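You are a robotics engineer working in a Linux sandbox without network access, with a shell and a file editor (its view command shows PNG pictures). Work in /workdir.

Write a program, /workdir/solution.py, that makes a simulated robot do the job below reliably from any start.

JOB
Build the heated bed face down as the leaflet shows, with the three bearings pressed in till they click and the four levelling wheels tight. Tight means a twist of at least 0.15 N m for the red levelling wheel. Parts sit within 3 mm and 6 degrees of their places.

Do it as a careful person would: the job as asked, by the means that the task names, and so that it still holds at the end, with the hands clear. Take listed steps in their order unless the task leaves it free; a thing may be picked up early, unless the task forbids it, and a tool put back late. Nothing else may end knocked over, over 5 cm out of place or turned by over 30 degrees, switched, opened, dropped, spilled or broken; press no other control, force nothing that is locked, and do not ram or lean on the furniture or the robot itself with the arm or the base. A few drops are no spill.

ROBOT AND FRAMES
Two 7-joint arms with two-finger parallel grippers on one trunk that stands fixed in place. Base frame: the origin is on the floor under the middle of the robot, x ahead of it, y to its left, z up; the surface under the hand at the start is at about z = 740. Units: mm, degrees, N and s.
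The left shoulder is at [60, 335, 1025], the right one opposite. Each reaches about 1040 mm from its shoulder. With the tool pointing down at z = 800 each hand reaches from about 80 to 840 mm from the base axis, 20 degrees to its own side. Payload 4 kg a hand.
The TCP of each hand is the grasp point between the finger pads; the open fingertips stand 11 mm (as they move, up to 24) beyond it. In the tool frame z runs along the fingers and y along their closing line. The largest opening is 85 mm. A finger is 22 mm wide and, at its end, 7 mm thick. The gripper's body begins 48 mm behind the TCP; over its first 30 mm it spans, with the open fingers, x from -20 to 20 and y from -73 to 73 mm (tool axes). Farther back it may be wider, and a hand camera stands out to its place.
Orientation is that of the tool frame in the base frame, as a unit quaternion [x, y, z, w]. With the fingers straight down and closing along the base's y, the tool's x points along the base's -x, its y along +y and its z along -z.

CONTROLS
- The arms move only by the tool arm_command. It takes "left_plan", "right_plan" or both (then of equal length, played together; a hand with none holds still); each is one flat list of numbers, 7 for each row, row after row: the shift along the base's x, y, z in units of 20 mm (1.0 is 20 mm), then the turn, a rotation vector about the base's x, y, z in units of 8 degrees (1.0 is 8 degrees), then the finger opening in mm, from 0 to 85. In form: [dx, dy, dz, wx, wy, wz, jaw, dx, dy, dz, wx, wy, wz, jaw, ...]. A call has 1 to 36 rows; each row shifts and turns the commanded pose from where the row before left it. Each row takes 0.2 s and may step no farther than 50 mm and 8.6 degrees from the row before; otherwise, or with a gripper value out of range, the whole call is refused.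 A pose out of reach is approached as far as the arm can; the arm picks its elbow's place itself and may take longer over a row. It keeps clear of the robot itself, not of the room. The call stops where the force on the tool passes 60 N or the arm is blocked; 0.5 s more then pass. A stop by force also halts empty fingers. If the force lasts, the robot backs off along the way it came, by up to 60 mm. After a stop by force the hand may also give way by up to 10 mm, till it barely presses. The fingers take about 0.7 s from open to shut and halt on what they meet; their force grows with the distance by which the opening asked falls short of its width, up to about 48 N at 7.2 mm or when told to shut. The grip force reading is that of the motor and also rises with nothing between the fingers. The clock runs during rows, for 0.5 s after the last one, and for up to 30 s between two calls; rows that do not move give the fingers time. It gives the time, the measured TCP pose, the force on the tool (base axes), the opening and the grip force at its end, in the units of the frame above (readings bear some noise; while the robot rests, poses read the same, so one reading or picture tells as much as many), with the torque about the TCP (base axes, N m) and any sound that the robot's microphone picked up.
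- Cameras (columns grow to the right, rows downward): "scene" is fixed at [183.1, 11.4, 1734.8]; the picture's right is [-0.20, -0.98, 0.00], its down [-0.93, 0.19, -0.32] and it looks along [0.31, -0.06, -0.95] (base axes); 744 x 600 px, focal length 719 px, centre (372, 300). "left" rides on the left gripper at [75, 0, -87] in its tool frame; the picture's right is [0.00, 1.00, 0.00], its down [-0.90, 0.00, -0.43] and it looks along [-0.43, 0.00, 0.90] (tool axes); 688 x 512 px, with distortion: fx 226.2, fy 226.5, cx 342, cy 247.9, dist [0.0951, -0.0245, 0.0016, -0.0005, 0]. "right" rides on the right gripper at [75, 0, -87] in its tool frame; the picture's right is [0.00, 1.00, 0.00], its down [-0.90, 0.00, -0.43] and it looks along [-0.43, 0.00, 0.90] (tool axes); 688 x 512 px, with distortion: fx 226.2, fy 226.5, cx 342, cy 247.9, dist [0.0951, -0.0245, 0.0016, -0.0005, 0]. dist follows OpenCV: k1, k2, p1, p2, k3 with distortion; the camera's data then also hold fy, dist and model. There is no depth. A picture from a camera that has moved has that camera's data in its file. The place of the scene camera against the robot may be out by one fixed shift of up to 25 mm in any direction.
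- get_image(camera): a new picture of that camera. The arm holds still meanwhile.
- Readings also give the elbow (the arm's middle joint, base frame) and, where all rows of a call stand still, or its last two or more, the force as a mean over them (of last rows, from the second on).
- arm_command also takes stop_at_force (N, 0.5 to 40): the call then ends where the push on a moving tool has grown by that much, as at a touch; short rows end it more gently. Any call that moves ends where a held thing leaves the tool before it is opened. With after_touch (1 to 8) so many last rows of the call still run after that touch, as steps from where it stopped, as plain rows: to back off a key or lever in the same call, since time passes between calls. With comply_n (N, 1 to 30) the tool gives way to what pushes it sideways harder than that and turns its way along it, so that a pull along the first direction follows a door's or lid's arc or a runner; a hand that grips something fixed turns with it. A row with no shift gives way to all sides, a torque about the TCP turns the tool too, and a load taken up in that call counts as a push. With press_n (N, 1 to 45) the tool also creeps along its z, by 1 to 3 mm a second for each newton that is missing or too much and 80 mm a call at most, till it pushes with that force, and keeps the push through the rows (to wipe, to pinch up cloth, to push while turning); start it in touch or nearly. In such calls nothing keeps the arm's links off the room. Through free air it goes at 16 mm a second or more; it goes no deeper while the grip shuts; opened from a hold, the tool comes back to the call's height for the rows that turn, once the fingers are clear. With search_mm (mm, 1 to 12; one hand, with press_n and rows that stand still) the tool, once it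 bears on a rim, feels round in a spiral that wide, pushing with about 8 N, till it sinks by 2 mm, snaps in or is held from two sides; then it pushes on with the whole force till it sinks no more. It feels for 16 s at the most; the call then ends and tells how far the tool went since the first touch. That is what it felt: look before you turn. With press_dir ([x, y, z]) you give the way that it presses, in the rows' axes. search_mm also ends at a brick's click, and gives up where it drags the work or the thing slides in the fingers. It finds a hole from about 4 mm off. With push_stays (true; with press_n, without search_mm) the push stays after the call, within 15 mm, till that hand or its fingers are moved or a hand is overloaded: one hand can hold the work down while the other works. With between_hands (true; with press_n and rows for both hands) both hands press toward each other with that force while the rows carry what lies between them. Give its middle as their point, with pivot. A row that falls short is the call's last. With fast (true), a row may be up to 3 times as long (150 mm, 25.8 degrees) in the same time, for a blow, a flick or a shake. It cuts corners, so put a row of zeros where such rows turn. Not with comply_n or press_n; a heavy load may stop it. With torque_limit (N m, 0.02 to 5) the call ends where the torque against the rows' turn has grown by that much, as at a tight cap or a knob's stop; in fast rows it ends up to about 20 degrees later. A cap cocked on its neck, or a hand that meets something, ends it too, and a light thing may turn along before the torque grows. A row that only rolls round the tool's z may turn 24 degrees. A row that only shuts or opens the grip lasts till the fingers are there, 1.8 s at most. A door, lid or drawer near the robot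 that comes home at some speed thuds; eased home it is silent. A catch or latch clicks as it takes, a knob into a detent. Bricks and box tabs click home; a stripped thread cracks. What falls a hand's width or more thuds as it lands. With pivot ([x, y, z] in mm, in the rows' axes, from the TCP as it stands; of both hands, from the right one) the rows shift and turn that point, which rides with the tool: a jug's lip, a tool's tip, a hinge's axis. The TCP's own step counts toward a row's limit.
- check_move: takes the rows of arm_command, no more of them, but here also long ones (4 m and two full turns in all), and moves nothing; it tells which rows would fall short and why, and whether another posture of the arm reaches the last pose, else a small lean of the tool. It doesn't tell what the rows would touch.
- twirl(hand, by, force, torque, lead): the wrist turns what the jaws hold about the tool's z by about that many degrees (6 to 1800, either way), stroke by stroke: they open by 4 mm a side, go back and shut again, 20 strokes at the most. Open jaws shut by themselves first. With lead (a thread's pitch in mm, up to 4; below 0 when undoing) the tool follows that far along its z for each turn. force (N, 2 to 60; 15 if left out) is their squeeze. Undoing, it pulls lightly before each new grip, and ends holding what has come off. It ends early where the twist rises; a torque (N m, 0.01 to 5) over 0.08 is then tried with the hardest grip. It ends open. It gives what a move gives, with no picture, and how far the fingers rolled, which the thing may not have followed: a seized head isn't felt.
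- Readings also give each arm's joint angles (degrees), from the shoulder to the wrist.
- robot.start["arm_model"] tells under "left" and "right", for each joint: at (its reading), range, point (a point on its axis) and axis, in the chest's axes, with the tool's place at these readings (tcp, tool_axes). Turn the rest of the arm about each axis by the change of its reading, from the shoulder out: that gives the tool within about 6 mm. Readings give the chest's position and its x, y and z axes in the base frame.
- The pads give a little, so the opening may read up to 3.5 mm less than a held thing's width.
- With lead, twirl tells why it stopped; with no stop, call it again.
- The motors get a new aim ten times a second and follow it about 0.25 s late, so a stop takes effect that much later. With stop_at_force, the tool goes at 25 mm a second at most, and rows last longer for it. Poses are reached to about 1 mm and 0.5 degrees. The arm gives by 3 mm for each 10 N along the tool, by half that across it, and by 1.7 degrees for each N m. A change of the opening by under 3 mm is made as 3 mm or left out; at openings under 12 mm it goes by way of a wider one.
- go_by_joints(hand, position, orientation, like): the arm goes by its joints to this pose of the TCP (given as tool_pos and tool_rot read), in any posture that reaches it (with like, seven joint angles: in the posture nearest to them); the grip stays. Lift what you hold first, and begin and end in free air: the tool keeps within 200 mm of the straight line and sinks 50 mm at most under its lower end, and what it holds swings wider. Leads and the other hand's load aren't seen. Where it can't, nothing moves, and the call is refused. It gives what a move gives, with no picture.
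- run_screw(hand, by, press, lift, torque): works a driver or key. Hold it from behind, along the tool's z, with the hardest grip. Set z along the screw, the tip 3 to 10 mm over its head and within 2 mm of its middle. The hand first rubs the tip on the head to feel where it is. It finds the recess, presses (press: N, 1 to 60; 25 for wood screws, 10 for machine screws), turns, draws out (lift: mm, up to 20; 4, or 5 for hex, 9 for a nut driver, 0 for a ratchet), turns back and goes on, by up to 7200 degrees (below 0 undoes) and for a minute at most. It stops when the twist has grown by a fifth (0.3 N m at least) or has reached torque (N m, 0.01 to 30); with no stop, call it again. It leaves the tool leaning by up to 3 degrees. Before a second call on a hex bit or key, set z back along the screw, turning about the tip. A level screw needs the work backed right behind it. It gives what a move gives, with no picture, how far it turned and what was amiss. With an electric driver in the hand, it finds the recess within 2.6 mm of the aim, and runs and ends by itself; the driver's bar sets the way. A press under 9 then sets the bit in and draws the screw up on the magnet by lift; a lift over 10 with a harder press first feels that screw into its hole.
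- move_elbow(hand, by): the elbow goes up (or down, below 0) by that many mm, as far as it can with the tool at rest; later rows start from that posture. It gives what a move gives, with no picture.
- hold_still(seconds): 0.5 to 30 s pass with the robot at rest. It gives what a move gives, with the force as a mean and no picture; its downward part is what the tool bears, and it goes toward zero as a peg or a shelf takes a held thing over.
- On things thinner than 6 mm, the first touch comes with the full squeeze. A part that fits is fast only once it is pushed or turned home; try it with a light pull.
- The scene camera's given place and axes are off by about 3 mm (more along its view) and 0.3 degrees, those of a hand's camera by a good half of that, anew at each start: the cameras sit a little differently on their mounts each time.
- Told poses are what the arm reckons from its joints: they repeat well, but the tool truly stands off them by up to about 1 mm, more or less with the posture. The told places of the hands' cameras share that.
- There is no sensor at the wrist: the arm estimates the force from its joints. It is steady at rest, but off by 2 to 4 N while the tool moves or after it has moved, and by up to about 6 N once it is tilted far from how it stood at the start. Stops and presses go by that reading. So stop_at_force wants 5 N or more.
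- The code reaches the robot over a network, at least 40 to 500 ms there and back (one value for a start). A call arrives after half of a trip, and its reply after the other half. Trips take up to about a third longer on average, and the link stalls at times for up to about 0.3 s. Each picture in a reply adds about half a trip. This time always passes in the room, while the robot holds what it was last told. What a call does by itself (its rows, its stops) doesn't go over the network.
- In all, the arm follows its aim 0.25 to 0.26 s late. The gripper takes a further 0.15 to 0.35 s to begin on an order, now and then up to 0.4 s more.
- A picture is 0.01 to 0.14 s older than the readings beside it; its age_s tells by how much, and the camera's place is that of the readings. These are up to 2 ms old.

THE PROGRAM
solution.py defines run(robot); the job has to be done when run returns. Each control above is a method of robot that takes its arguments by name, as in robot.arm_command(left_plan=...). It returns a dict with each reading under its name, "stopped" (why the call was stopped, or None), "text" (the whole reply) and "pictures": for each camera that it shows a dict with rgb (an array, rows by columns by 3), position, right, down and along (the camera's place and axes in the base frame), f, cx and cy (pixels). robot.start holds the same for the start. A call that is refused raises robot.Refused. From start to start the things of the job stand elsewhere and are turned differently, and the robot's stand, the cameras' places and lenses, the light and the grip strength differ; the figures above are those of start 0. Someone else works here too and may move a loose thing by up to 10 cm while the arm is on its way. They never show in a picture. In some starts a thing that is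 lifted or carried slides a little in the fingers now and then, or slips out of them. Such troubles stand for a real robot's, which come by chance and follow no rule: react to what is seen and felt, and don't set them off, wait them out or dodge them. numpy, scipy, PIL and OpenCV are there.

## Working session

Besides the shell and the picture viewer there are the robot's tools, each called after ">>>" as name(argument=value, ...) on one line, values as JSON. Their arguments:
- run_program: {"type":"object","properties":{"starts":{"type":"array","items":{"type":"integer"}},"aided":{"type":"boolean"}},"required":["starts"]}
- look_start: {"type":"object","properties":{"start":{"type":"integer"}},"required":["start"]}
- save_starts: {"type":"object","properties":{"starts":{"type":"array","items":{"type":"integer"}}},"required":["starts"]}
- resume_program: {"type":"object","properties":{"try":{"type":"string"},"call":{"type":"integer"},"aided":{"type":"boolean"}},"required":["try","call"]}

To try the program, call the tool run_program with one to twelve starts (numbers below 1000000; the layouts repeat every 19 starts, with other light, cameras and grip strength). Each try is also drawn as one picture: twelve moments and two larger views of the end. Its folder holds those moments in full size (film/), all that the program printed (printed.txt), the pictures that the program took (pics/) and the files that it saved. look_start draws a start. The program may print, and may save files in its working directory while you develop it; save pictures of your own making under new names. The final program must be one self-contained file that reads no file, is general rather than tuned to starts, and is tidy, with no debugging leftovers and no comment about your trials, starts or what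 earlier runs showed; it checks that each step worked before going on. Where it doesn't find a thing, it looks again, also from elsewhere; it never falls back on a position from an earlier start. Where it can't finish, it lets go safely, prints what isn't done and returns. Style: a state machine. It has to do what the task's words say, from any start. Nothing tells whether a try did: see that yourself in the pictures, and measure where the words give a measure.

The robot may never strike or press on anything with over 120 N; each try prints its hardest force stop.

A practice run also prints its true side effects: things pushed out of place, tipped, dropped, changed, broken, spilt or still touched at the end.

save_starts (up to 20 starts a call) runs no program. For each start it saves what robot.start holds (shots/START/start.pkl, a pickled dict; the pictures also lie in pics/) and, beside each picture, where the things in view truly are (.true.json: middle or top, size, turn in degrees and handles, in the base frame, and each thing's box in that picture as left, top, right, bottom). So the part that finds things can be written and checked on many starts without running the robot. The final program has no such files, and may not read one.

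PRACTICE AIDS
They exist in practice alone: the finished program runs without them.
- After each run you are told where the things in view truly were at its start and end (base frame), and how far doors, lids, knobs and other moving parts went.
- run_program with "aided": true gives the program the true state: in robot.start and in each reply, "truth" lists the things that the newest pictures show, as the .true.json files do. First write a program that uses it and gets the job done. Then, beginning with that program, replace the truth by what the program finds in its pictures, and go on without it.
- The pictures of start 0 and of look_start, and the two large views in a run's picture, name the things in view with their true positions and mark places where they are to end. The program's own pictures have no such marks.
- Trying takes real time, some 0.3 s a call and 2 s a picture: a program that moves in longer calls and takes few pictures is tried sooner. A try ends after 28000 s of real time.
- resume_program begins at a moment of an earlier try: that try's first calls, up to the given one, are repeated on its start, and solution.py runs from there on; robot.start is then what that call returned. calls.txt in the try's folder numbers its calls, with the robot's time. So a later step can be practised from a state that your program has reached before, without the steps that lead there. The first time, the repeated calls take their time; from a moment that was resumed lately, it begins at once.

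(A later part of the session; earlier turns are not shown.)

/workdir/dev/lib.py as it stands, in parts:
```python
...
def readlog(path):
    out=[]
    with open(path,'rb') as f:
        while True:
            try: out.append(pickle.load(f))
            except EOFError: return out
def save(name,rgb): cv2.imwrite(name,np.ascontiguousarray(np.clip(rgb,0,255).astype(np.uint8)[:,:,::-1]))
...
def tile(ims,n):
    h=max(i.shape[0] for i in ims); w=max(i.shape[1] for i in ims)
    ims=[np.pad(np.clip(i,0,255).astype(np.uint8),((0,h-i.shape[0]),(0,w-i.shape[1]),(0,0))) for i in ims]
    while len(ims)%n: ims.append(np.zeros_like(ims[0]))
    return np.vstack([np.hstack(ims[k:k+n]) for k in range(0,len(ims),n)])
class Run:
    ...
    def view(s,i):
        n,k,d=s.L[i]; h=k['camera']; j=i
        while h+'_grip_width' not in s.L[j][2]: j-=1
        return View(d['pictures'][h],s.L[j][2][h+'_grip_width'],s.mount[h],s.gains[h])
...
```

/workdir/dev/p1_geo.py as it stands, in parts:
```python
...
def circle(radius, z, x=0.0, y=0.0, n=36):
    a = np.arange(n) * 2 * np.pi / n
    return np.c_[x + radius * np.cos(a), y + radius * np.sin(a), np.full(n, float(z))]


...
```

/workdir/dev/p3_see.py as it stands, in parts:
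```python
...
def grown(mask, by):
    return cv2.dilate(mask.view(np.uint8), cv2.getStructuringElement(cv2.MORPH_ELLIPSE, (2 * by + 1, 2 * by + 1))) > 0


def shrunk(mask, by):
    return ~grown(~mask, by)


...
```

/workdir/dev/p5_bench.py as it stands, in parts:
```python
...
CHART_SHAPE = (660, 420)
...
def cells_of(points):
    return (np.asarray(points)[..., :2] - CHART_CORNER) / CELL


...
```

```bash
cd /workdir/dev && cat t19.py; cat lib.py | head -60; cat ed.py; cat t14.py | head -60; ls ../runs | tail -12
```

```text
from lib import *
for run in sys.argv[1:]:
    L=readlog(f'/workdir/runs/{run}/log.pkl'); out=[]; cur=None
    for k,(nm,kw,d) in enumerate(L):
        if nm!='arm_command': continue
        h='left' if 'left_plan' in kw else 'right'; r=np.array(kw[h+'_plan']).reshape(-1,7); a=r[:,5].sum()*8
        if len(r)==1 and abs(a+8)<0.01 and r[0,6]==50: cur=[k,h[0],d[h+'_ft_torque'][2],[]]; out.append(cur)
        elif cur and len(r)==1 and r[0,6]==34: cur[3].append((d[h+'_ft_torque'][2]-cur[2],d[h+'_grip_width'],d[h+'_grip_force'],d[h+'_tool_pos'][2]))
        else: cur=None
    print(run)
    for k,h,idle,s in out: print(' ',k,h,'z%.1f gf%.0f'%(s[0][3],s[0][2]),' '.join('%.2f/%.1f'%x[:2] for x in s))
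import glob,pickle,json,sys,os
def dbg(*a): pass
for f in sorted(glob.glob('/workdir/dev/p[0-9]_*.py')): exec(compile(open(f).read(),f,'exec'),globals())
np.set_printoptions(precision=2,suppress=True,linewidth=200)
def readlog(path):
    out=[]
    with open(path,'rb') as f:
        while True:
            try: out.append(pickle.load(f))
            except EOFError: return out
def save(name,rgb): cv2.imwrite(name,np.ascontiguousarray(np.clip(rgb,0,255).astype(np.uint8)[:,:,::-1]))
def truth(i):
    T={}
    for c in ['scene','left','right']:
        for t in json.load(open(f'/workdir/shots/{i}/pics/000_{c}.true.json'))['things']:
            T[(t['name'],tuple(t['centre']))]=t
    return [T[k] for k in sorted(T)]
def tile(ims,n):
    h=max(i.shape[0] for i in ims); w=max(i.shape[1] for i in ims)
    ims=[np.pad(np.clip(i,0,255).astype(np.uint8),((0,h-i.shape[0]),(0,w-i.shape[1]),(0,0))) for i in ims]
    while len(ims)%n: ims.append(np.zeros_like(ims[0]))
    return np.vstack([np.hstack(ims[k:k+n]) for k in range(0,len(ims),n)])
class Run:
        s.L=readlog(path+'/log.pkl'); s.gains={h:white_balance(s.L[0][2]['pictures'][h]['rgb']) if h in s.L[0][2].get('pictures',{}) else np.ones(3) for h in ('left','right')}
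        s.mount={'left':np.zeros(6),'right':np.zeros(6)}
        if os.path.exists(path+'/state.pkl'):
            st=pickle.load(open(path+'/state.pkl','rb')); s.mount=st['mount']; s.gains=st['gains']
        s.pics=[i for i,(n,k,d) in enumerate(s.L) if n=='get_image']
    def view(s,i):
        n,k,d=s.L[i]; h=k['camera']; j=i
        while h+'_grip_width' not in s.L[j][2]: j-=1
        return View(d['pictures'][h],s.L[j][2][h+'_grip_width'],s.mount[h],s.gains[h])
    def truth(s,i,name): return [t for t in s.L[i][2]['truth'] if name in t['name']]
def overlay(v,shape,pose,size=None,zoom=4,gain=1.3,hidden=None):
    E=[(shape.marks,None)] if len(shape.marks) else []
    if shape.colour: E.append((outline(v,shape,pose),shape.colour))
    allp=v.project(pose(np.vstack([e[:,:3] for e,_ in E]))); c=(allp.min(0)+allp.max(0))/2
    if size is None: size=int((allp.max(0)-allp.min(0)).max()+16)
    zoom=zoom if zoom<20 else zoom/size
    o=np.round(c-size/2); M=np.array([[zoom,0,-o[0]*zoom],[0,zoom,-o[1]*zoom]])
    im=cv2.warpAffine(np.clip(v.rgb*gain,0,255),M,(int(size*zoom),)*2,flags=cv2.INTER_CUBIC)
    for e,col in E:
        seen,found,px,n=find_edges(v,carried(pose,e),1.5,col,hidden); q=v.project(pose(e[:,:3]))
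        for s_,f,p,qq in zip(seen,found,px,q):
            if s_: cv2.circle(im,tuple(np.round((qq-o)*zoom).astype(int).tolist()),1,(255,255,0) if f and np.linalg.norm(p-qq)<0.8 else (255,0,255),-1)
    return im
def rect(v,pose,z,x0,x1,y0,y1,s=10,grid=5,gain=1.3):
    xs=np.arange(x0,x1,1/s); ys=np.arange(y1,y0,-1/s); X,Y=np.meshgrid(xs,ys)
    px=v.project(pose(np.stack([X,Y,X*0+z],-1))).astype(np.float32)
    im=np.clip(cv2.remap(v.rgb,px[...,0],px[...,1],cv2.INTER_CUBIC)*gain,0,255)
    for x in np.arange(np.ceil(x0/grid)*grid,x1,grid):
        for y in np.arange(np.ceil(y0/grid)*grid,y1,grid):
            cv2.circle(im,(int(round((x-x0)*s)),int(round((y1-y)*s))),2 if x==0 or y==0 else 1,(255,0,0) if x==0 or y==0 else (255,255,0),-1)
    return im
def wire(v,solids,pose,c,size,zoom,gain=1.5):
    o=np.round(v.project(pose(c))-size/2); M=np.array([[zoom,0,-o[0]*zoom],[0,zoom,-o[1]*zoom]],float)
    im=cv2.warpAffine(np.clip(v.rgb*gain,0,255),M,(int(size*zoom),)*2,flags=cv2.INTER_CUBIC)
    for s in solids:
        q=np.round((v.project(pose(s))-o)*zoom).astype(int)
def sub(f,a,b):
    s=open(f).read(); assert s.count(a)==1,(f,a,s.count(a)); open(f,'w').write(s.replace(a,b))
def between(f,a,b,new):
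    s=open(f).read(); assert s.count(a)==1,(f,a,s.count(a)); i=s.index(a); j=s.index(b,i) if b else len(s); open(f,'w').write(s[:i]+new+s[j:])
from t13 import *
import lib,time
lib.dbg=lambda *a: print(*a) if os.environ.get('V') else None
ims=[]
CASES=[('020_start10',563,(524,159,748),BEARING,200),('020_start10',571,(524,159,748),BEARING,28),('020_start13',505,(586,350,752),BEARING,200),
 ('021_start15',418,(592,-80,759),BEARING,200),('021_start18',306,(569,49,775),BEARING,200),('021_start15',292,(477,196,752),BEARING,200)]
for run,end,P,shape,rad in CASES:
    R,B,vs=case(run,end); P=np.array(P,float)
    t=min([t for t in B.things if t.shape is shape and t not in B.fitted.values()],key=lambda t:apart(t.pose.p,P)); t.astray=True
    t0=time.time(); S=B.silhouettes(vs,shape); m,rest,pose=max(S.finds(P+[10,8,0],rad,B.homes(shape)),key=lambda f:f[0])
    print(run,end,'%.2f'%m,rest and (shape.rests.index(rest),rest.middle(pose)-P,round(pose.yaw),pose.lean[:2]),'%.1fs'%(time.time()-t0))
    ims+=[crop(v,v.rgb,P,110) for v in vs]+[crop(v,v.layer(shape.colour),P,110) for v in vs]
save('/tmp/a.png',tile(ims,8))
021_start18
021_start6
022_start38
022_start39
022_start40
022_start41
022_start42
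022_start43
022_start44
022_start45
022_start46
022_start47
```

```bash
cd /workdir/dev && python3 t19.py 022_start43 022_start38 022_start40 022_start44 | cut -c1-170; cat > t20.py <<'E'
from lib import *
for run in sys.argv[1:]:
    L=readlog(f'/workdir/runs/{run}/log.pkl'); print(run); s=''
    for k,(nm,kw,d) in enumerate(L):
        if nm!='arm_command' or 'torque_limit' not in kw: continue
        h='left' if 'left_plan' in kw else 'right'; p=L[k-1][2]
        roll=d[h+'_joint angles'][6]-p[h+'_joint angles'][6]
        s+=' [%d %d w%.1f>%.1f g%.0f T%.2f%s]'%(k,roll,p[h+'_grip_width'],d[h+'_grip_width'],d[h+'_grip_force'],d[h+'_ft_torque'][2]-p[h+'_ft_torque'][2],'!' if d['stopped'] else '')
        if d['stopped']: s+='\n'
    print(s)
E
python3 t20.py 022_start43 022_start38 022_start40| cut -c1-330
```

```text
022_start43
  551 l z795.0 gf26 -0.01/42.0 0.07/42.0 0.11/42.0 0.18/42.0 0.08/42.0 0.08/42.0 0.28/42.0 0.17/42.0 -0.01/42.0
  570 l z794.7 gf22 0.02/41.6 0.03/41.6 0.12/41.6 0.06/41.6 0.18/41.6 0.17/41.2 0.06/41.2 0.12/40.7 0.07/40.7
  589 l z795.7 gf26 0.07/42.0 0.14/41.6 0.19/41.2 0.39/40.5
  603 l z794.7 gf26 0.06/41.6 0.09/42.0 0.05/42.0 0.02/41.2 -0.04/40.7 0.14/40.7 0.17/41.2 0.08/41.6 0.04/42.0
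  620 l z795.5 gf22 0.10/41.2 0.09/41.6 0.23/41.6 0.24/41.6 -0.05/42.0 0.02/40.7 0.07/39.2 0.02/24.4 0.08/34.4
  667 l z795.9 gf23 0.00/41.6 0.16/42.0 0.30/41.6 0.20/41.2 0.14/40.5 0.28/41.2 0.18/41.6 0.14/42.0 0.18/42.0
  686 l z795.1 gf23 0.03/41.6 0.19/42.0 0.17/42.0 0.19/41.6 -0.11/40.7 0.21/40.7 0.25/41.6 0.21/42.0 0.04/42.0
  702 l z795.9 gf23 0.11/41.6 0.20/42.0 0.15/42.0 -0.06/41.6 -0.20/41.2 0.00/40.7 0.28/41.2 0.17/41.6 0.09/42.0
  721 l z795.9 gf26 0.19/41.2 0.20/41.6 0.39/42.0
  734 l z795.7 gf24 0.39/41.2 0.12/41.6 0.09/42.0 -0.01/42.0 -0.12/41.6 -0.21/40.7 0.25/40.7 0.34/41.6 0.18/41.6
  753 l z795.3 gf22 -0.05/40.7 -0.18/40.5 -0.21/39.6 0.08/38.8 0.06/38.4 0.17/37.9 -0.02/33.6 -0.16/33.6 0.08/34.0
  801 l z795.1 gf26 -0.03/42.0 -0.25/41.6 -0.35/40.7 0.18/40.7 0.38/41.2
  823 l z795.3 gf26 0.03/42.0 0.03/42.0 0.13/42.0 -0.13/42.0 -0.05/42.0 -0.01/42.0 0.01/42.0 0.04/42.0 0.04/42.0
  854 l z795.8 gf23 0.06/41.6 0.20/41.6 0.17/40.7 0.00/40.7 0.16/40.5 0.10/40.5 0.12/40.7 0.24/40.7 0.28/40.7
  873 l z794.8 gf23 0.29/40.7 0.43/40.7
  915 r z794.9 gf24 0.02/41.2 0.22/41.2 0.11/41.2 0.11/41.2 0.01/41.2 -0.04/41.2 -0.10/41.2 -0.06/41.2 -0.14/41.2
  934 r z795.0 gf26 -0.08/42.0 -0.11/42.0 0.01/42.0 0.03/42.0 -0.07/42.0 -0.03/42.0 -0.02/42.0 -0.08/42.0 -0.15/42.0
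  953 r z794.6 gf26 0.03/42.0 0.12/42.0 0.07/42.0 0.17/42.0 -0.01/42.0 0.02/42.0 0.11/42.0 0.10/42.0 0.24/42.0
  970 r z794.9 gf23 0.00/41.6 0.24/42.0 0.28/42.0 0.09/41.6 -0.05/41.2 0.17/40.7 0.24/41.2 0.28/41.6 0.23/42.0
  989 r z795.0 gf23 -0.05/41.2 0.17/41.6 0.19/42.0 0.24/42.0 -0.01/41.6 -0.22/40.7 0.23/40.7 0.25/41.2 0.34/41.6
  1052 r z795.4 gf25 -0.07/41.6 0.01/40.7 0.37/40.7
022_start38
  449 l z795.5 gf27 -0.03/40.8 0.17/40.5 0.15/40.8 0.28/40.8 0.38/40.8
  489 l z794.5 gf28 0.03/41.5 -0.08/41.5 0.01/41.5 0.11/41.5 0.18/41.5 0.24/41.5 0.15/41.5 0.15/42.2 0.01/42.2
  508 l z794.9 gf27 0.03/41.5 0.43/41.5
  545 r z794.9 gf31 -0.04/42.2 -0.02/42.2 0.06/42.2 0.03/42.2 0.03/42.2 -0.11/42.2 -0.06/42.2 -0.04/42.2 -0.11/42.2
  568 r z794.7 gf32 0.01/42.2 0.23/42.2 0.36/42.2
  586 r z794.4 gf27 0.08/41.5 -0.06/41.1 0.14/40.5 0.32/40.8 0.24/41.1 0.33/41.1 0.30/41.5 0.33/42.2 0.24/41.5
  605 r z795.1 gf28 0.02/41.5 0.26/42.2 0.11/42.2 -0.20/41.1 -0.22/40.8 0.05/40.8 0.09/41.5 0.16/42.2 0.20/42.2
  624 r z794.9 gf28 0.00/41.5 0.33/42.2 0.07/42.2 -0.01/41.5 -0.03/40.8 0.40/40.8
  672 r z794.9 gf28 0.07/41.5 0.26/42.2 0.22/42.2 0.05/41.1 0.29/40.8 0.53/40.8
022_start40
  453 l z795.1 gf47 -0.03/40.9 0.48/40.9
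  499 l z794.4 gf47 0.11/42.0 0.54/42.0
  551 r z794.7 gf47 -0.15/41.2 0.35/40.9 0.33/40.3 0.45/40.9
  593 r z794.1 gf47 -0.26/41.2 0.03/40.9 0.35/40.3 0.46/40.9
022_start44
  381 l z795.8 gf31 0.00/41.6 0.38/41.6
  420 l z795.2 gf30 -0.05/41.6 0.14/41.2 0.41/40.3
  471 r z795.7 gf31 -0.32/40.9 0.29/40.3 0.42/40.9
  511 r z794.4 gf31 0.02/41.9 0.19/41.9 0.20/41.9 0.28/41.9 0.12/41.9 0.27/41.9 0.05/41.6 0.07/40.9 0.23/40.9
  528 r z795.2 gf34 0.06/41.9 0.30/41.9 0.16/41.6 -0.02/40.9 0.21/40.9 0.34/40.9 0.40/41.2
022_start43
 [534 257 w41.6>40.5 g17 T-0.09] [539 250 w42.0>40.7 g18 T-0.07] [544 39 w42.0>41.6 g18 T0.22!]
 [563 120 w42.0>41.2 g18 T0.21!]
 [582 141 w40.7>40.7 g18 T-0.10!]
 [596 3 w40.5>40.7 g19 T-0.20!]
 [615 14 w42.0>40.7 g16 T-0.17!]
 [663 188 w41.6>41.2 g20 T-0.07!]
 [679 8 w42.0>40.7 g15 T0.24!]
 [698 10 w42.0>40.7 g15 T0.41!]
 [714 12 w42.0>41.2 g14 T0.11!]
 [727 16 w42.0>41.6 g18 T-0.24!]
 [746 15 w42.0>40.5 g18 T-0.07!]
 [795 17 w41.6>40.7 g16 T0.18!]
 [819 212 w40.7>40.5 g19 T0.13!]
 [835 262 w42.0>42.0 g19 T0.00] [843 285 w42.0>42.0 g18 T-0.06] [848 149 w40.7>40.7 g17 T0.22!]
 [866 97 w40.7>41.6 g20 T-0.38!]
 [895 -258 w41.6>41.6 g18 T-0.07] [900 -259 w40.7>40.7 g18 T0.01] [908 -188 w42.0>42.0 g19 T0.11!]
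 [927 -45 w41.2>40.7 g18 T0.15!]
 [946 -32 w42.0>42.0 g18 T0.21!]
 [965 -29 w42.0>40.7 g17 T-0.19!]
 [982 -14 w42.0>41.2 g16 T0.14!]
 [1030 -236 w41.6>41.2 g17 T-0.03] [1035 -236 w41.2>41.2 g17 T0.06] [1040 -245 w42.0>42.0 g18 T0.15] [1048 -124 w41.2>40.7 g19 T-0.55!]

022_start38
 [424 270 w42.2>42.2 g19 T-0.06] [429 267 w41.1>40.5 g17 T0.01] [434 262 w42.2>41.5 g18 T0.07] [442 159 w41.5>40.5 g16 T0.04!]
 [465 234 w41.5>40.5 g17 T-0.09] [472 234 w42.2>41.5 g19 T0.07] [477 239 w41.5>41.1 g16 T-0.09] [482 85 w41.5>40.8 g17 T0.16!]
 [501 9 w42.2>41.1 g17 T0.11!]
 [533 -244 w41.5>41.5 g19 T-0.12] [538 -101 w42.2>42.2 g19 T0.25!]
 [557 -246 w41.5>41.5 g19 T0.01] [562 -33 w40.8>40.8 g16 T0.29!]
 [574 -250 w42.2>42.2 g21 T-0.20] [582 -15 w42.2>41.1 g17 T0.05!]
 [598 -10 w41.5>41.1 g17 T-0.09!]
 [617 -127 w42.2>41.5 g20 T0.00!]
 [642 -235 w40.8>40.5 g18 T-0.06] [650 -232 w41.5>41.1 g16 T-0.18] [657 -232 w42.2>42.2 g18 T0.04] [665 -82 w41.5>40.8 g17 T-0.21!]

022_start40
 [428 288 w41.2>40.9 g21 T-0.03] [433 280 w41.5>41.5 g28 T-0.04] [438 280 w41.5>41.5 g28 T0.02] [446 161 w40.9>40.3 g22 T-0.24!]
 [469 246 w40.9>40.3 g23 T0.12] [477 243 w41.5>41.5 g28 T0.03] [485 241 w41.5>41.5 g27 T0.02] [492 109 w40.9>40.9 g22 T-0.28!]
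 [524 -237 w41.5>41.5 g25 T-0.06] [529 -234 w42.0>42.0 g28 T0.03] [537 -236 w40.3>40.3 g23 T-0.04] [544 -125 w42.0>40.3 g23 T-0.09!]
 [565 -219 w42.0>41.5 g26 T-0.12] [572 -215 w40.9>40.3 g25 T0.13] [578 -221 w42.0>41.5 g26 T-0.06] [586 -90 w41.5>40.3 g24 T-0.17!]
```

```bash
cd /workdir/dev && cat > t21.py <<'E'
from lib import *
L=readlog(f'/workdir/runs/{sys.argv[1]}/log.pkl')
for k in range(int(sys.argv[2]),int(sys.argv[3])):
    nm,kw,d=L[k]
    if nm!='arm_command': print(k,nm); continue
    h='left' if 'left_plan' in kw else 'right'; r=np.array(kw[h+'_plan']).reshape(-1,7)
    print(k,h[0],'roll %4.0f jaw %2.0f'%(r[:,5].sum()*8,r[0,6]),'j7 %.1f'%d[h+'_joint angles'][6],d[h+'_tool_pos'],'F',d[h+'_force'],'T',d[h+'_ft_torque'],'w',d[h+'_grip_width'],str(d['stopped'] or '')[:50])
E
python3 t21.py 022_start38 531 597
```

```text
531 r roll   -0 jaw 50 j7 133.7 [573.4, -74.2, 794.4] F [-0.3, 0.5, 2.1] T [-0.25, -0.07, 0.24] w 49.6 
532 r roll    0 jaw 37 j7 133.7 [573.3, -74.2, 794.7] F [-0.3, 0.3, 3.1] T [-0.19, -0.07, 0.26] w 41.5 
533 r roll -319 jaw 37 j7 -110.3 [573.3, -74.2, 793.4] F [-2.4, -1.9, 4.5] T [0.04, 0.01, 0.14] w 41.5 
534 r roll    0 jaw 50 j7 -110.5 [573.1, -74.2, 793.5] F [0.2, 0.2, 1.1] T [0.11, -0.03, 0.12] w 50.7 
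535 r roll  319 jaw 50 j7 133.7 [573.6, -73.9, 793.0] F [0.5, 0.2, 0.9] T [-0.07, 0.13, 0.08] w 50.7 
536 r roll   -0 jaw 50 j7 133.6 [573.3, -73.5, 794.3] F [0.4, 0.2, 0.9] T [-0.1, 0.11, 0.01] w 50.7 
537 r roll    0 jaw 37 j7 133.5 [573.2, -74.3, 794.4] F [-0.1, -1.5, 1.1] T [-0.22, 0.07, -0.03] w 42.2 
538 r roll -319 jaw 37 j7 32.2 [573.2, -74.0, 794.0] F [0.4, -1.8, 1.1] T [0.01, 0.13, 0.22] w 42.2 stopped in row 7 (right hand): the torque grew by 
539 r roll    0 jaw 50 j7 32.2 [573.1, -74.0, 794.1] F [0.9, -0.6, 0.6] T [0.04, 0.2, 0.3] w 50.0 
540 r roll  136 jaw 50 j7 137.6 [574.0, -74.3, 794.7] F [-0.1, 0.4, -0.5] T [-0.02, 0.07, 0.04] w 50.0 
541 r roll   -0 jaw 50 j7 137.4 [573.6, -74.0, 794.3] F [-0.1, 0.5, -0.4] T [0.03, 0.08, 0.01] w 50.0 
542 r roll    0 jaw 50 j7 137.2 [572.6, -73.3, 794.6] F [0.2, 0.0, -0.7] T [0.17, 0.11, 0.04] w 50.0 
543 r roll    0 jaw 50 j7 137.4 [573.7, -73.9, 795.0] F [0.1, 0.3, -0.9] T [0.03, 0.09, 0.09] w 50.0 
544 r roll    0 jaw 50 j7 137.4 [573.6, -73.8, 794.9] F [0.0, 0.3, -0.9] T [0.03, 0.08, 0.09] w 50.0 
545 r roll   -8 jaw 50 j7 129.8 [572.6, -73.7, 794.5] F [-0.1, 0.3, 0.4] T [0.09, -0.09, 0.14] w 50.0 
546 r roll    0 jaw 34 j7 130.0 [573.4, -74.1, 794.9] F [-0.1, -0.1, 0.6] T [0.0, -0.11, 0.1] w 42.2 
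547 r roll   -5 jaw 34 j7 125.6 [573.3, -74.2, 794.8] F [0.8, -0.2, 0.6] T [0.07, -0.12, 0.12] w 42.2 
548 r roll   -5 jaw 34 j7 121.2 [573.3, -74.2, 794.8] F [0.4, -1.4, 2.5] T [-0.03, 0.07, 0.2] w 42.2 
549 r roll   -5 jaw 34 j7 116.4 [573.3, -74.2, 794.8] F [0.8, 0.1, 0.6] T [-0.09, 0.13, 0.17] w 42.2 
550 r roll   -5 jaw 34 j7 112.1 [573.3, -74.2, 794.8] F [-1.0, -2.4, 0.4] T [0.08, 0.13, 0.17] w 42.2 
551 r roll   -5 jaw 34 j7 107.7 [573.4, -74.2, 794.8] F [0.8, -0.6, 0.5] T [-0.06, 0.12, 0.03] w 42.2 
552 r roll   -5 jaw 34 j7 103.5 [573.4, -74.3, 794.8] F [-1.6, -3.2, 0.3] T [0.0, 0.23, 0.08] w 42.2 
553 r roll   -5 jaw 34 j7 98.9 [573.5, -74.3, 794.7] F [-1.4, -2.6, 1.2] T [-0.11, 0.29, 0.1] w 42.2 
554 r roll   -5 jaw 34 j7 93.5 [573.3, -74.3, 794.7] F [2.0, -1.8, 1.0] T [-0.23, 0.23, 0.03] w 42.2 
555 r roll    0 jaw 50 j7 93.5 [573.4, -73.2, 794.5] F [0.5, 0.3, 0.8] T [-0.17, 0.08, 0.06] w 50.7 
556 r roll    0 jaw 37 j7 93.5 [572.9, -74.1, 794.7] F [-1.0, -1.5, 2.8] T [-0.25, 0.23, 0.1] w 41.5 
557 r roll -319 jaw 37 j7 -153.4 [573.1, -74.0, 793.7] F [-0.7, -1.8, 1.6] T [-0.05, -0.08, 0.11] w 41.5 
558 r roll    0 jaw 50 j7 -153.5 [573.1, -74.1, 792.7] F [-0.1, -0.2, -0.1] T [-0.07, 0.02, 0.15] w 50.0 
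559 r roll  367 jaw 50 j7 135.7 [573.5, -74.1, 793.8] F [0.2, 0.4, 0.0] T [-0.15, 0.1, -0.07] w 50.0 
560 r roll   -0 jaw 50 j7 135.5 [573.2, -73.9, 794.3] F [-0.4, 0.4, 0.0] T [-0.17, 0.05, -0.12] w 50.0 
561 r roll    0 jaw 37 j7 135.6 [573.4, -74.2, 794.3] F [-1.5, -2.1, 0.0] T [-0.26, 0.07, -0.15] w 40.8 
562 r roll -319 jaw 37 j7 102.3 [573.3, -74.4, 794.2] F [-0.6, -1.4, 1.3] T [-0.1, 0.02, 0.14] w 40.8 stopped in row 3 (right hand): the torque grew by 
563 r roll    0 jaw 50 j7 102.3 [573.2, -74.3, 794.3] F [-0.5, 0.0, 0.8] T [-0.01, 0.03, 0.12] w 50.0 
564 r roll   52 jaw 50 j7 134.7 [573.6, -75.0, 794.8] F [0.3, 0.3, 0.7] T [-0.17, 0.11, 0.16] w 50.0 
565 r roll    0 jaw 50 j7 135.2 [574.0, -73.4, 794.7] F [0.6, -0.2, 1.0] T [-0.08, 0.1, 0.1] w 50.0 
566 r roll    0 jaw 50 j7 134.9 [572.1, -74.0, 794.5] F [0.8, -0.2, 0.5] T [-0.02, 0.25, 0.06] w 50.0 
567 r roll    0 jaw 50 j7 135.1 [573.1, -73.8, 794.7] F [0.4, -0.5, 0.8] T [0.02, 0.16, 0.03] w 50.0 
568 r roll   -8 jaw 50 j7 127.5 [573.6, -73.3, 794.4] F [0.6, -0.1, 1.0] T [0.08, 0.26, -0.02] w 50.0 
569 r roll    0 jaw 34 j7 127.5 [573.9, -74.1, 794.7] F [0.4, 0.0, 1.2] T [-0.13, 0.24, -0.01] w 42.2 
570 r roll   -5 jaw 34 j7 123.1 [573.9, -74.1, 794.7] F [-1.1, -2.8, 2.7] T [0.0, 0.1, 0.21] w 42.2 
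571 r roll   -5 jaw 34 j7 118.7 [574.0, -74.2, 794.6] F [-1.7, -2.5, 1.1] T [0.06, -0.03, 0.34] w 42.2 
572 r roll    0 jaw 50 j7 118.4 [573.6, -73.4, 794.6] F [-0.2, 0.6, 0.2] T [-0.09, -0.09, 0.38] w 50.0 
573 r roll    0 jaw 37 j7 118.4 [573.7, -74.2, 794.4] F [-0.4, -1.9, 0.6] T [-0.11, 0.07, 0.37] w 42.2 
574 r roll -319 jaw 37 j7 -131.7 [573.5, -73.7, 793.5] F [-2.1, -0.9, 0.2] T [-0.14, -0.11, 0.17] w 42.2 
575 r roll    0 jaw 50 j7 -131.8 [573.4, -73.6, 793.8] F [-0.8, 0.4, -0.1] T [-0.15, -0.22, 0.11] w 50.0 
576 r roll  337 jaw 50 j7 133.6 [573.9, -74.5, 793.2] F [-0.5, -0.8, 1.2] T [-0.05, -0.27, 0.22] w 50.0 
577 r roll    0 jaw 50 j7 133.6 [573.5, -73.2, 794.3] F [-0.7, -1.1, 1.5] T [-0.03, -0.28, 0.09] w 50.0 
578 r roll    0 jaw 50 j7 133.6 [573.2, -74.1, 794.7] F [-0.3, -0.6, 1.7] T [-0.11, -0.25, 0.06] w 50.0 
579 r roll    0 jaw 50 j7 133.6 [573.4, -73.0, 794.7] F [-0.1, -0.5, 1.1] T [-0.13, -0.29, 0.04] w 50.0 
580 r roll    0 jaw 50 j7 133.7 [573.7, -74.2, 795.1] F [0.7, -0.2, 0.8] T [-0.25, -0.02, 0.05] w 50.0 
581 r roll    0 jaw 37 j7 133.7 [573.3, -74.2, 794.8] F [0.4, -1.3, 0.3] T [-0.05, 0.0, 0.07] w 42.2 
582 r roll -319 jaw 37 j7 118.1 [572.9, -74.5, 794.0] F [-0.1, -0.1, 0.1] T [-0.41, 0.12, 0.12] w 41.1 stopped in row 2 (right hand): the torque grew by 
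583 r roll    0 jaw 50 j7 118.2 [572.9, -74.5, 794.2] F [0.4, 0.5, 0.2] T [-0.32, 0.11, 0.07] w 50.3 
584 r roll   22 jaw 50 j7 134.0 [572.8, -74.8, 793.9] F [-0.1, 1.0, 0.3] T [-0.3, -0.04, 0.3] w 50.3 
585 r roll   -0 jaw 50 j7 134.0 [573.6, -73.7, 794.6] F [-0.5, 1.0, 0.2] T [-0.36, -0.14, 0.12] w 50.3 
586 r roll   -8 jaw 50 j7 126.4 [573.4, -73.7, 794.5] F [0.0, -0.8, 0.4] T [-0.02, -0.04, 0.15] w 50.3 
587 r roll    0 jaw 34 j7 126.4 [573.5, -74.2, 794.4] F [-1.3, -2.5, 0.3] T [-0.31, -0.04, 0.23] w 41.5 
588 r roll   -5 jaw 34 j7 121.9 [574.3, -74.1, 794.6] F [0.2, -1.9, 0.5] T [-0.08, -0.15, 0.09] w 41.1 
589 r roll   -5 jaw 34 j7 117.5 [573.0, -74.2, 794.4] F [-0.2, -2.9, 1.1] T [-0.08, -0.02, 0.29] w 40.5 
590 r roll   -5 jaw 34 j7 112.9 [572.8, -73.8, 794.2] F [-0.5, -2.6, 0.6] T [-0.13, 0.04, 0.47] w 40.8 
591 r roll   -5 jaw 34 j7 108.4 [573.0, -73.9, 793.9] F [-2.1, -2.9, 0.5] T [0.27, -0.13, 0.39] w 41.1 
592 r roll   -5 jaw 34 j7 103.6 [572.6, -73.6, 794.0] F [-2.3, -2.3, 0.5] T [0.13, -0.12, 0.48] w 41.1 
593 r roll   -5 jaw 34 j7 98.8 [573.1, -74.3, 793.5] F [-0.7, -1.5, 0.9] T [-0.05, -0.09, 0.45] w 41.5 
594 r roll   -5 jaw 34 j7 94.4 [573.6, -74.7, 793.9] F [-1.8, -2.9, 1.1] T [-0.09, -0.21, 0.48] w 42.2 
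595 r roll   -5 jaw 34 j7 89.3 [573.6, -75.1, 794.1] F [-1.1, -3.6, -0.4] T [-0.29, -0.07, 0.39] w 41.5 
596 r roll    0 jaw 50 j7 89.1 [573.5, -75.1, 794.4] F [-0.3, -0.8, 0.5] T [-0.06, -0.19, 0.15] w 50.7 
```

```bash
cd /workdir/dev && grep -n "PICK\|SETBACK\|stray\|MOVED\|found\|stopped" ../runs/022_start46/dbg.txt | sed -n 1,60p | cut -c1-230 | grep -v "torque grew" | sed -n 18,44p; ls ../runs/022_start46
```

```text
171:PICK long spacer right [ 563.69 -287.1   740.  ] grasp 270 0 0 0
173:  found long spacer [ 563.71 -286.84  740.  ] shift [ 0.01  0.26 -0.  ] yaw 0.0
174:  #188 t=337.7 arm_command {'stop_at_force': 10} r [563.6, -286.9, 784.7] F [0.1, 0.5, 2.6] T [-0.1, 0.03, 0.32] w 30.4 | stopped in row 8 (right hand): the force on the tool changed by as much as was asked; the commanded pose
175:SETBACK the long spacer cannot be reached round
198:PICK long spacer right [ 563.75 -287.21  740.  ] grasp 270 0 0 0
200:  found long spacer [ 563.84 -286.89  740.  ] shift [ 0.09  0.32 -0.  ] yaw -18.0
201:  #210 t=370.8 arm_command {'stop_at_force': 10} r [563.8, -286.7, 783.3] F [-0.7, 0.9, 2.6] T [-0.13, 0.02, 0.15] w 30.4 | stopped in row 8 (right hand): the force on the tool changed by as much as was asked; the commanded po
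202:SETBACK the long spacer cannot be reached round
225:PICK long spacer right [ 563.67 -287.05  740.  ] grasp 270 0 0 0
227:  found long spacer [ 563.9  -287.36  740.  ] shift [ 0.23 -0.31 -0.  ] yaw 18.0
228:  #232 t=405.3 arm_command {'stop_at_force': 10} r [564.1, -287.3, 782.5] F [-0.7, 1.3, 3.3] T [-0.2, -0.17, 0.26] w 30.4 | stopped in row 8 (right hand): the force on the tool changed by as much as was asked; the commanded po
229:SETBACK the long spacer cannot be reached round
252:PICK long spacer right [ 563.48 -287.14  740.  ] grasp 270 0 0 0
254:  found long spacer [ 563.98 -287.22  740.  ] shift [ 0.5  -0.08 -0.  ] yaw -9.0
255:  #254 t=442.5 arm_command {'stop_at_force': 10} r [563.2, -287.4, 782.3] F [0.9, 1.0, 2.8] T [-0.23, 0.36, 0.18] w 30.4 | stopped in row 8 (right hand): the force on the tool changed by as much as was asked; the commanded pos
256:SETBACK the long spacer cannot be reached round
279:PICK long spacer right [ 563.7  -287.04  740.  ] grasp 270 0 0 0
281:  found long spacer [ 563.77 -287.09  740.  ] shift [ 0.08 -0.05 -0.  ] yaw -0.0
282:  #276 t=477.9 arm_command {'stop_at_force': 10} r [564.2, -286.5, 781.2] F [1.3, 0.5, 2.5] T [-0.06, 0.13, 0.35] w 30.4 | stopped in row 8 (right hand): the force on the tool changed by as much as was asked; the commanded pos
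283:SETBACK the long spacer cannot be reached round
306:PICK long spacer right [ 563.6  -287.03  740.  ] grasp 270 0 0 0
308:  found long spacer [ 563.75 -287.29  740.  ] shift [ 0.15 -0.26 -0.  ] yaw 9.0
309:  #298 t=511.9 arm_command {'stop_at_force': 10} r [563.9, -287.1, 780.4] F [0.4, -0.3, 3.2] T [0.04, 0.29, -0.04] w 30.0 | stopped in row 8 (right hand): the force on the tool changed by as much as was asked; the commanded po
310:SETBACK the long spacer cannot be reached round
333:PICK long spacer right [ 563.62 -287.09  740.  ] grasp 270 0 0 0
335:  found long spacer [ 563.39 -287.34  740.  ] shift [-0.23 -0.26 -0.  ] yaw -31.5
336:  #320 t=545.2 arm_command {'stop_at_force': 10} r [563.3, -286.3, 780.2] F [0.4, 0.2, 2.5] T [-0.05, 0.06, 0.19] w 30.0 | stopped in row 8 (right hand): the force on the tool changed by as much as was asked; the commanded pos
calls.txt
dbg.txt
film
film.png
log.pkl
pics
printed.txt
solution.py
state.pkl
states.pkl
```

```bash
cd /workdir/dev && cat > t22.py <<'E'
from lib import *
R=Run('/workdir/runs/022_start46')
S=pickle.load(open('/workdir/runs/022_start46/states.pkl','rb'))
ks=sorted(S); k=[k for k in ks if k>=170][0]; print(k,S[k][0])
mat=np.unpackbits(S[k][1]['mat'])[:CHART_SHAPE[0]*CHART_SHAPE[1]].reshape(CHART_SHAPE)>0
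big=grown(shrunk(mat,35),35)
im=np.dstack([mat*120+big*100]*3).astype(np.uint8)
c=cells_of([563.7,-287]).astype(int); cv2.circle(im,tuple(c.tolist()),4,(255,0,0),-1)
i=[i for i in R.pics if i<188][-1]
save('/tmp/a.png',tile([np.rot90(im[::-1],1)[::1],R.view(i).rgb*1.3,R.L[0][2]['pictures']['scene']['rgb']],2))
E
python3 t22.py
```

```text
184 stack_spacers
```

View /tmp/a.png

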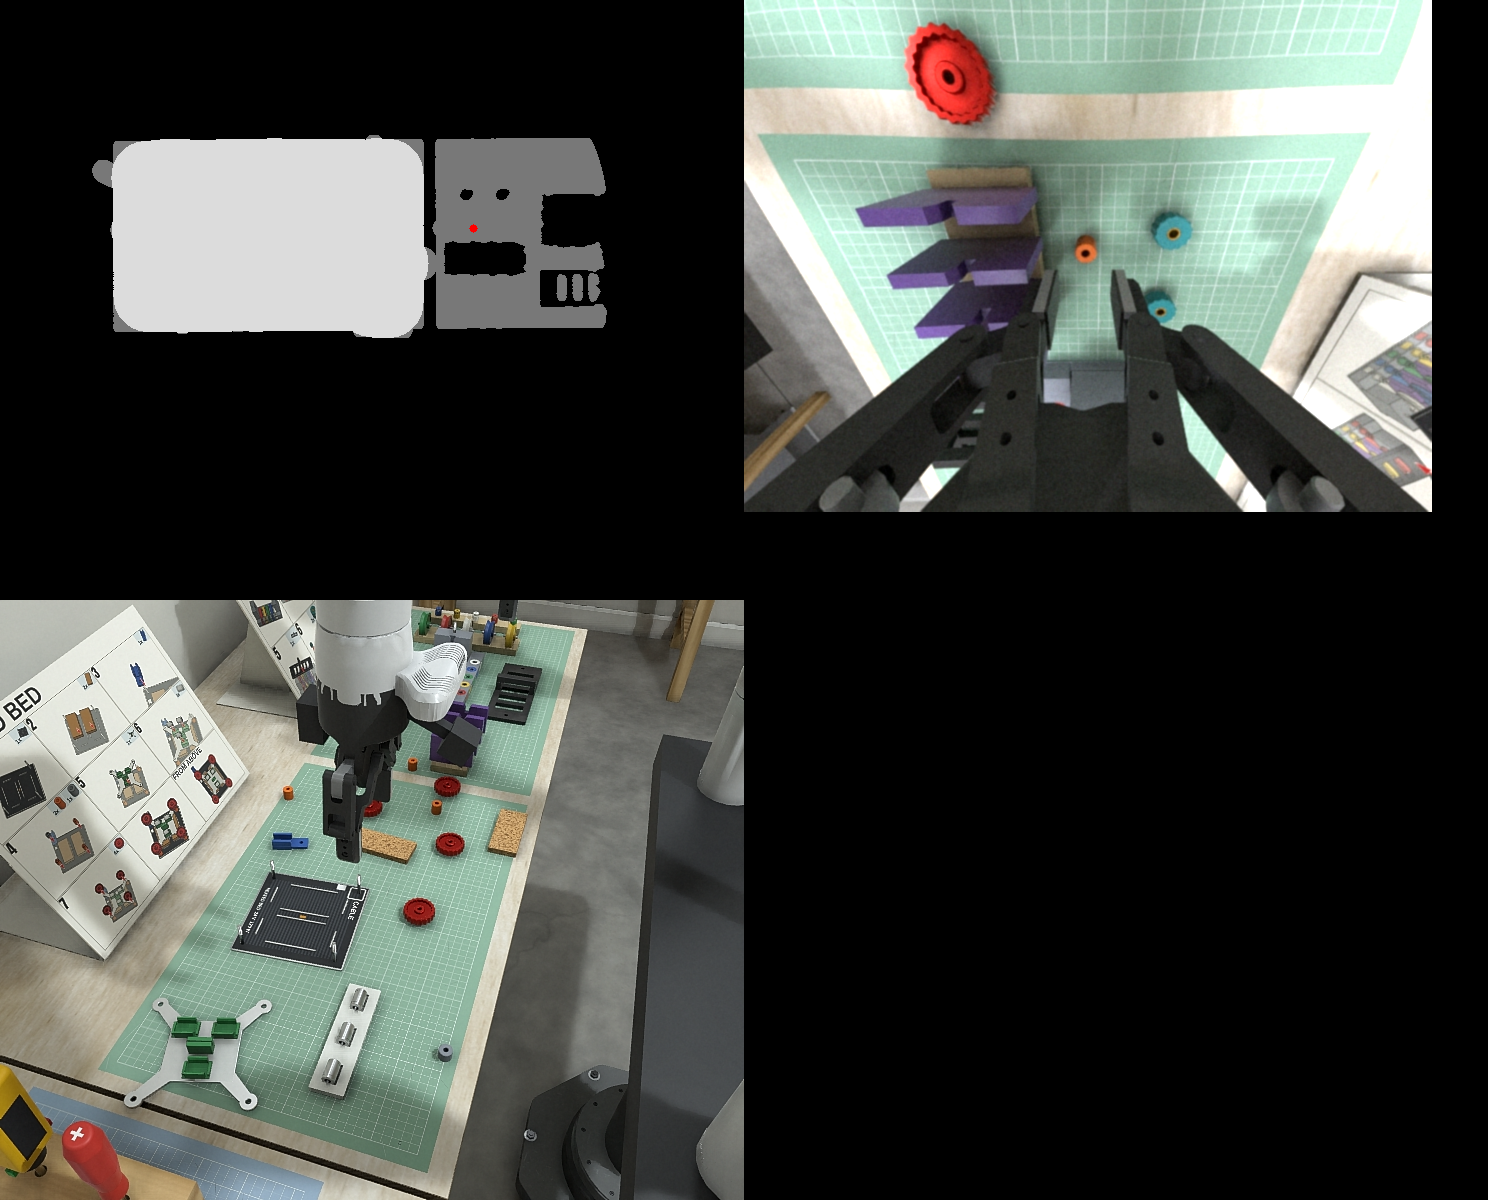

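```bash
cd /workdir/dev && awk '/#3[2-9][0-9] |#4[0-2][0-9] /{p=1} p' ../runs/022_start45/dbg.txt | grep -v " look \|^    rest\|^  plate" | cut -c1-210 | sed -n 1,50p; cat t13.py | head -30
```

```text
  check [ 0.   -0.07  0.  ] skew 0.0 sup 0.99 match 0.97
== start_wheels call 321 t=549.8
PICK levelling wheel right [ 589.95 -154.35  740.  ] grasp 330 0 0 0
  found levelling wheel [ 590.66 -152.93  740.  ] shift [0.71 1.42 0.  ] yaw -0.0
  grip w 41.7 held [-0.85  0.69 25.22] [-1.66  0.09 25.22] turn [0. 0. 0.] sup 0.83
FIT levelling wheel [62. 62. 27.] right
  #330 t=570.8 arm_command {} r [649.9, -26.4, 820.1] F [-1.3, -0.3, -0.6] T [0.12, -0.23, -0.08] w 31.6 | stopped in row 6 (right hand): the held thing left the tool; the commanded pose is now the measured one
SETBACK the levelling wheel slipped out of the fingers
== recover call 331 t=572.2
== retrieve call 331 t=572.2
LOCATE levelling wheel 110 [651.52 -26.88 740.  ] match 0.43 [([621.0, -86.0, 747.0], 115.0, 180), ([581.0, -307.0, 747.0], 92.0, 0), ([411.0, -287.0, 747.0], 6.0, 0), ([665.0, 96.0, 775.0], 38.0, 0)]
LOCATE levelling wheel 0 [621.79 -84.69 744.51] match 0.39 [([621.0, -86.0, 747.0], 115.0, 180), ([581.0, -307.0, 747.0], 92.0, 0), ([411.0, -287.0, 747.0], 6.0, 0), ([665.0, 96.0, 775.0], 38.0, 0)]
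== retrieve call 347 t=592.4
== start_wheels call 347 t=592.4
PICK levelling wheel right [621.85 -85.39 740.  ] grasp 210 0 0 0
  found levelling wheel [622.13 -85.01 740.  ] shift [ 0.28  0.38 -0.  ] yaw -9.0
  grip w 41.7 held [ 0.25  0.15 26.05] [ 1.67  0.11 26.05] turn [ 0.  0. -0.] sup 0.49
FIT levelling wheel [62. 62. 27.] right
  slide [-0.01 -0.16  0.65] sup 0.65 
  probe [0. 0.] miss [-0.19  0.09] [-0.09  0.79] left -0.39 of 11.0 F [-1.3  2.4 -0.2]
  check [-0.78 -0.52 -0.  ] skew 0.0 sup 0.91 match 0.91
== start_wheels call 364 t=618.0
PICK levelling wheel right [ 581.64 -305.67  740.  ] grasp 270 0 0 0
  found levelling wheel [ 581.82 -306.11  740.  ] shift [ 0.17 -0.44 -0.  ] yaw -0.0
  grip w 42.0 held [ 0.25  0.07 25.99] [-0.38 -0.02 25.99] turn [ 0.  0. -0.] sup 0.86
FIT levelling wheel [ 62. -62.  27.] right
  slide [-0.01 -0.08  0.35] sup 0.84 
  probe [0. 0.] miss [0.26 0.87] [-0.14 -0.23] left 0.02 of 11.0 F [0.  1.  0.4]
  check [0.12 0.14 0.  ] skew 0.0 sup 0.97 match 0.97
== start_wheels call 384 t=646.5
PICK levelling wheel right [ 411.73 -285.5   740.  ] grasp 255 0 0 0
  found levelling wheel [ 412.06 -283.83  740.  ] shift [ 0.33  1.67 -0.  ] yaw 0.0
MOVED levelling wheel
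== empty_hands call 388 t=653.1
== retrieve call 388 t=653.1
== start_wheels call 388 t=653.1
PICK levelling wheel right [ 412.06 -283.83  740.  ] grasp 255 0 0 0
  found levelling wheel [ 412.09 -284.14  740.  ] shift [ 0.03 -0.3  -0.  ] yaw 0.0
MOVED levelling wheel
== empty_hands call 392 t=659.4
== retrieve call 392 t=659.4
== start_wheels call 392 t=659.4
PICK levelling wheel right [ 412.09 -284.14  740.  ] grasp 255 0 0 0
  found levelling wheel [ 411.97 -284.16  740.  ] shift [-0.12 -0.03 -0.  ] yaw 0.0
MOVED levelling wheel
== empty_hands call 396 t=665.5
== retrieve call 396 t=665.5
== start_wheels call 396 t=665.5
PICK levelling wheel right [ 411.97 -284.16  740.  ] grasp 255 0 0 0
  found levelling wheel [ 412.12 -284.21  740.  ] shift [ 0.15 -0.04 -0.  ] yaw 0.0
from lib import *
from t11 import bench_of
def case(run,end):
    R=Run('/workdir/runs/'+run); S=pickle.load(open(f'/workdir/runs/{run}/states.pkl','rb'))
    B=bench_of(run,max(k for k in S if k<end-6)); pics=[i for i in R.pics if i<=end][-4:]
    return R,B,[R.view(i) for i in pics]
def crop(v,im,P,half=60,out=240):
    c=v.project(P); o=np.round(c-half); z=out/2/half
    im=np.dstack([im*255]*3) if im.ndim==2 else np.clip(im*1.1,0,255)
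    return cv2.warpAffine(im.astype(np.float32),np.array([[z,0,-o[0]*z],[0,z,-o[1]*z]],float),(out,out),flags=cv2.INTER_LINEAR)
def odd(v):
    k=int(50*v.focal[0]/(v.camera.p[2]-BENCH))|1
    rgb=np.clip(v.rgb,0,255).astype(np.uint8); med=cv2.medianBlur(rgb,k).astype(np.float32)
    d=np.log(v.rgb+10)-np.log(med+10); tone=d.mean(2); ch=np.linalg.norm(d-tone[...,None],axis=2)
    return np.maximum(ramp(np.abs(tone),0.12,0.25),ramp(ch,0.05,0.1))
if __name__=='__main__':
  ims=[]
  for run,end,P,shape in [('020_start10',563,(524,159,748),BEARING),('020_start13',505,(586,350,752),BEARING),('020_start7',423,(664,97,754),SHORT_SPACER)]:
    R,B,vs=case(run,end); P=np.array(P,float)
    ims+=[crop(v,v.rgb,P) for v in vs]+[crop(v,v.layer(shape.colour),P) for v in vs]
    o=[odd(v)*v.layer(shape.colour) for v in vs]
    B.silhouettes(vs,shape)
    ims+=[crop(v,v.layer(shape.colour),P) for v in vs]+[crop(v,x,P) for v,x in zip(vs,o)]
  save('/tmp/a.png',tile(ims,8))
```

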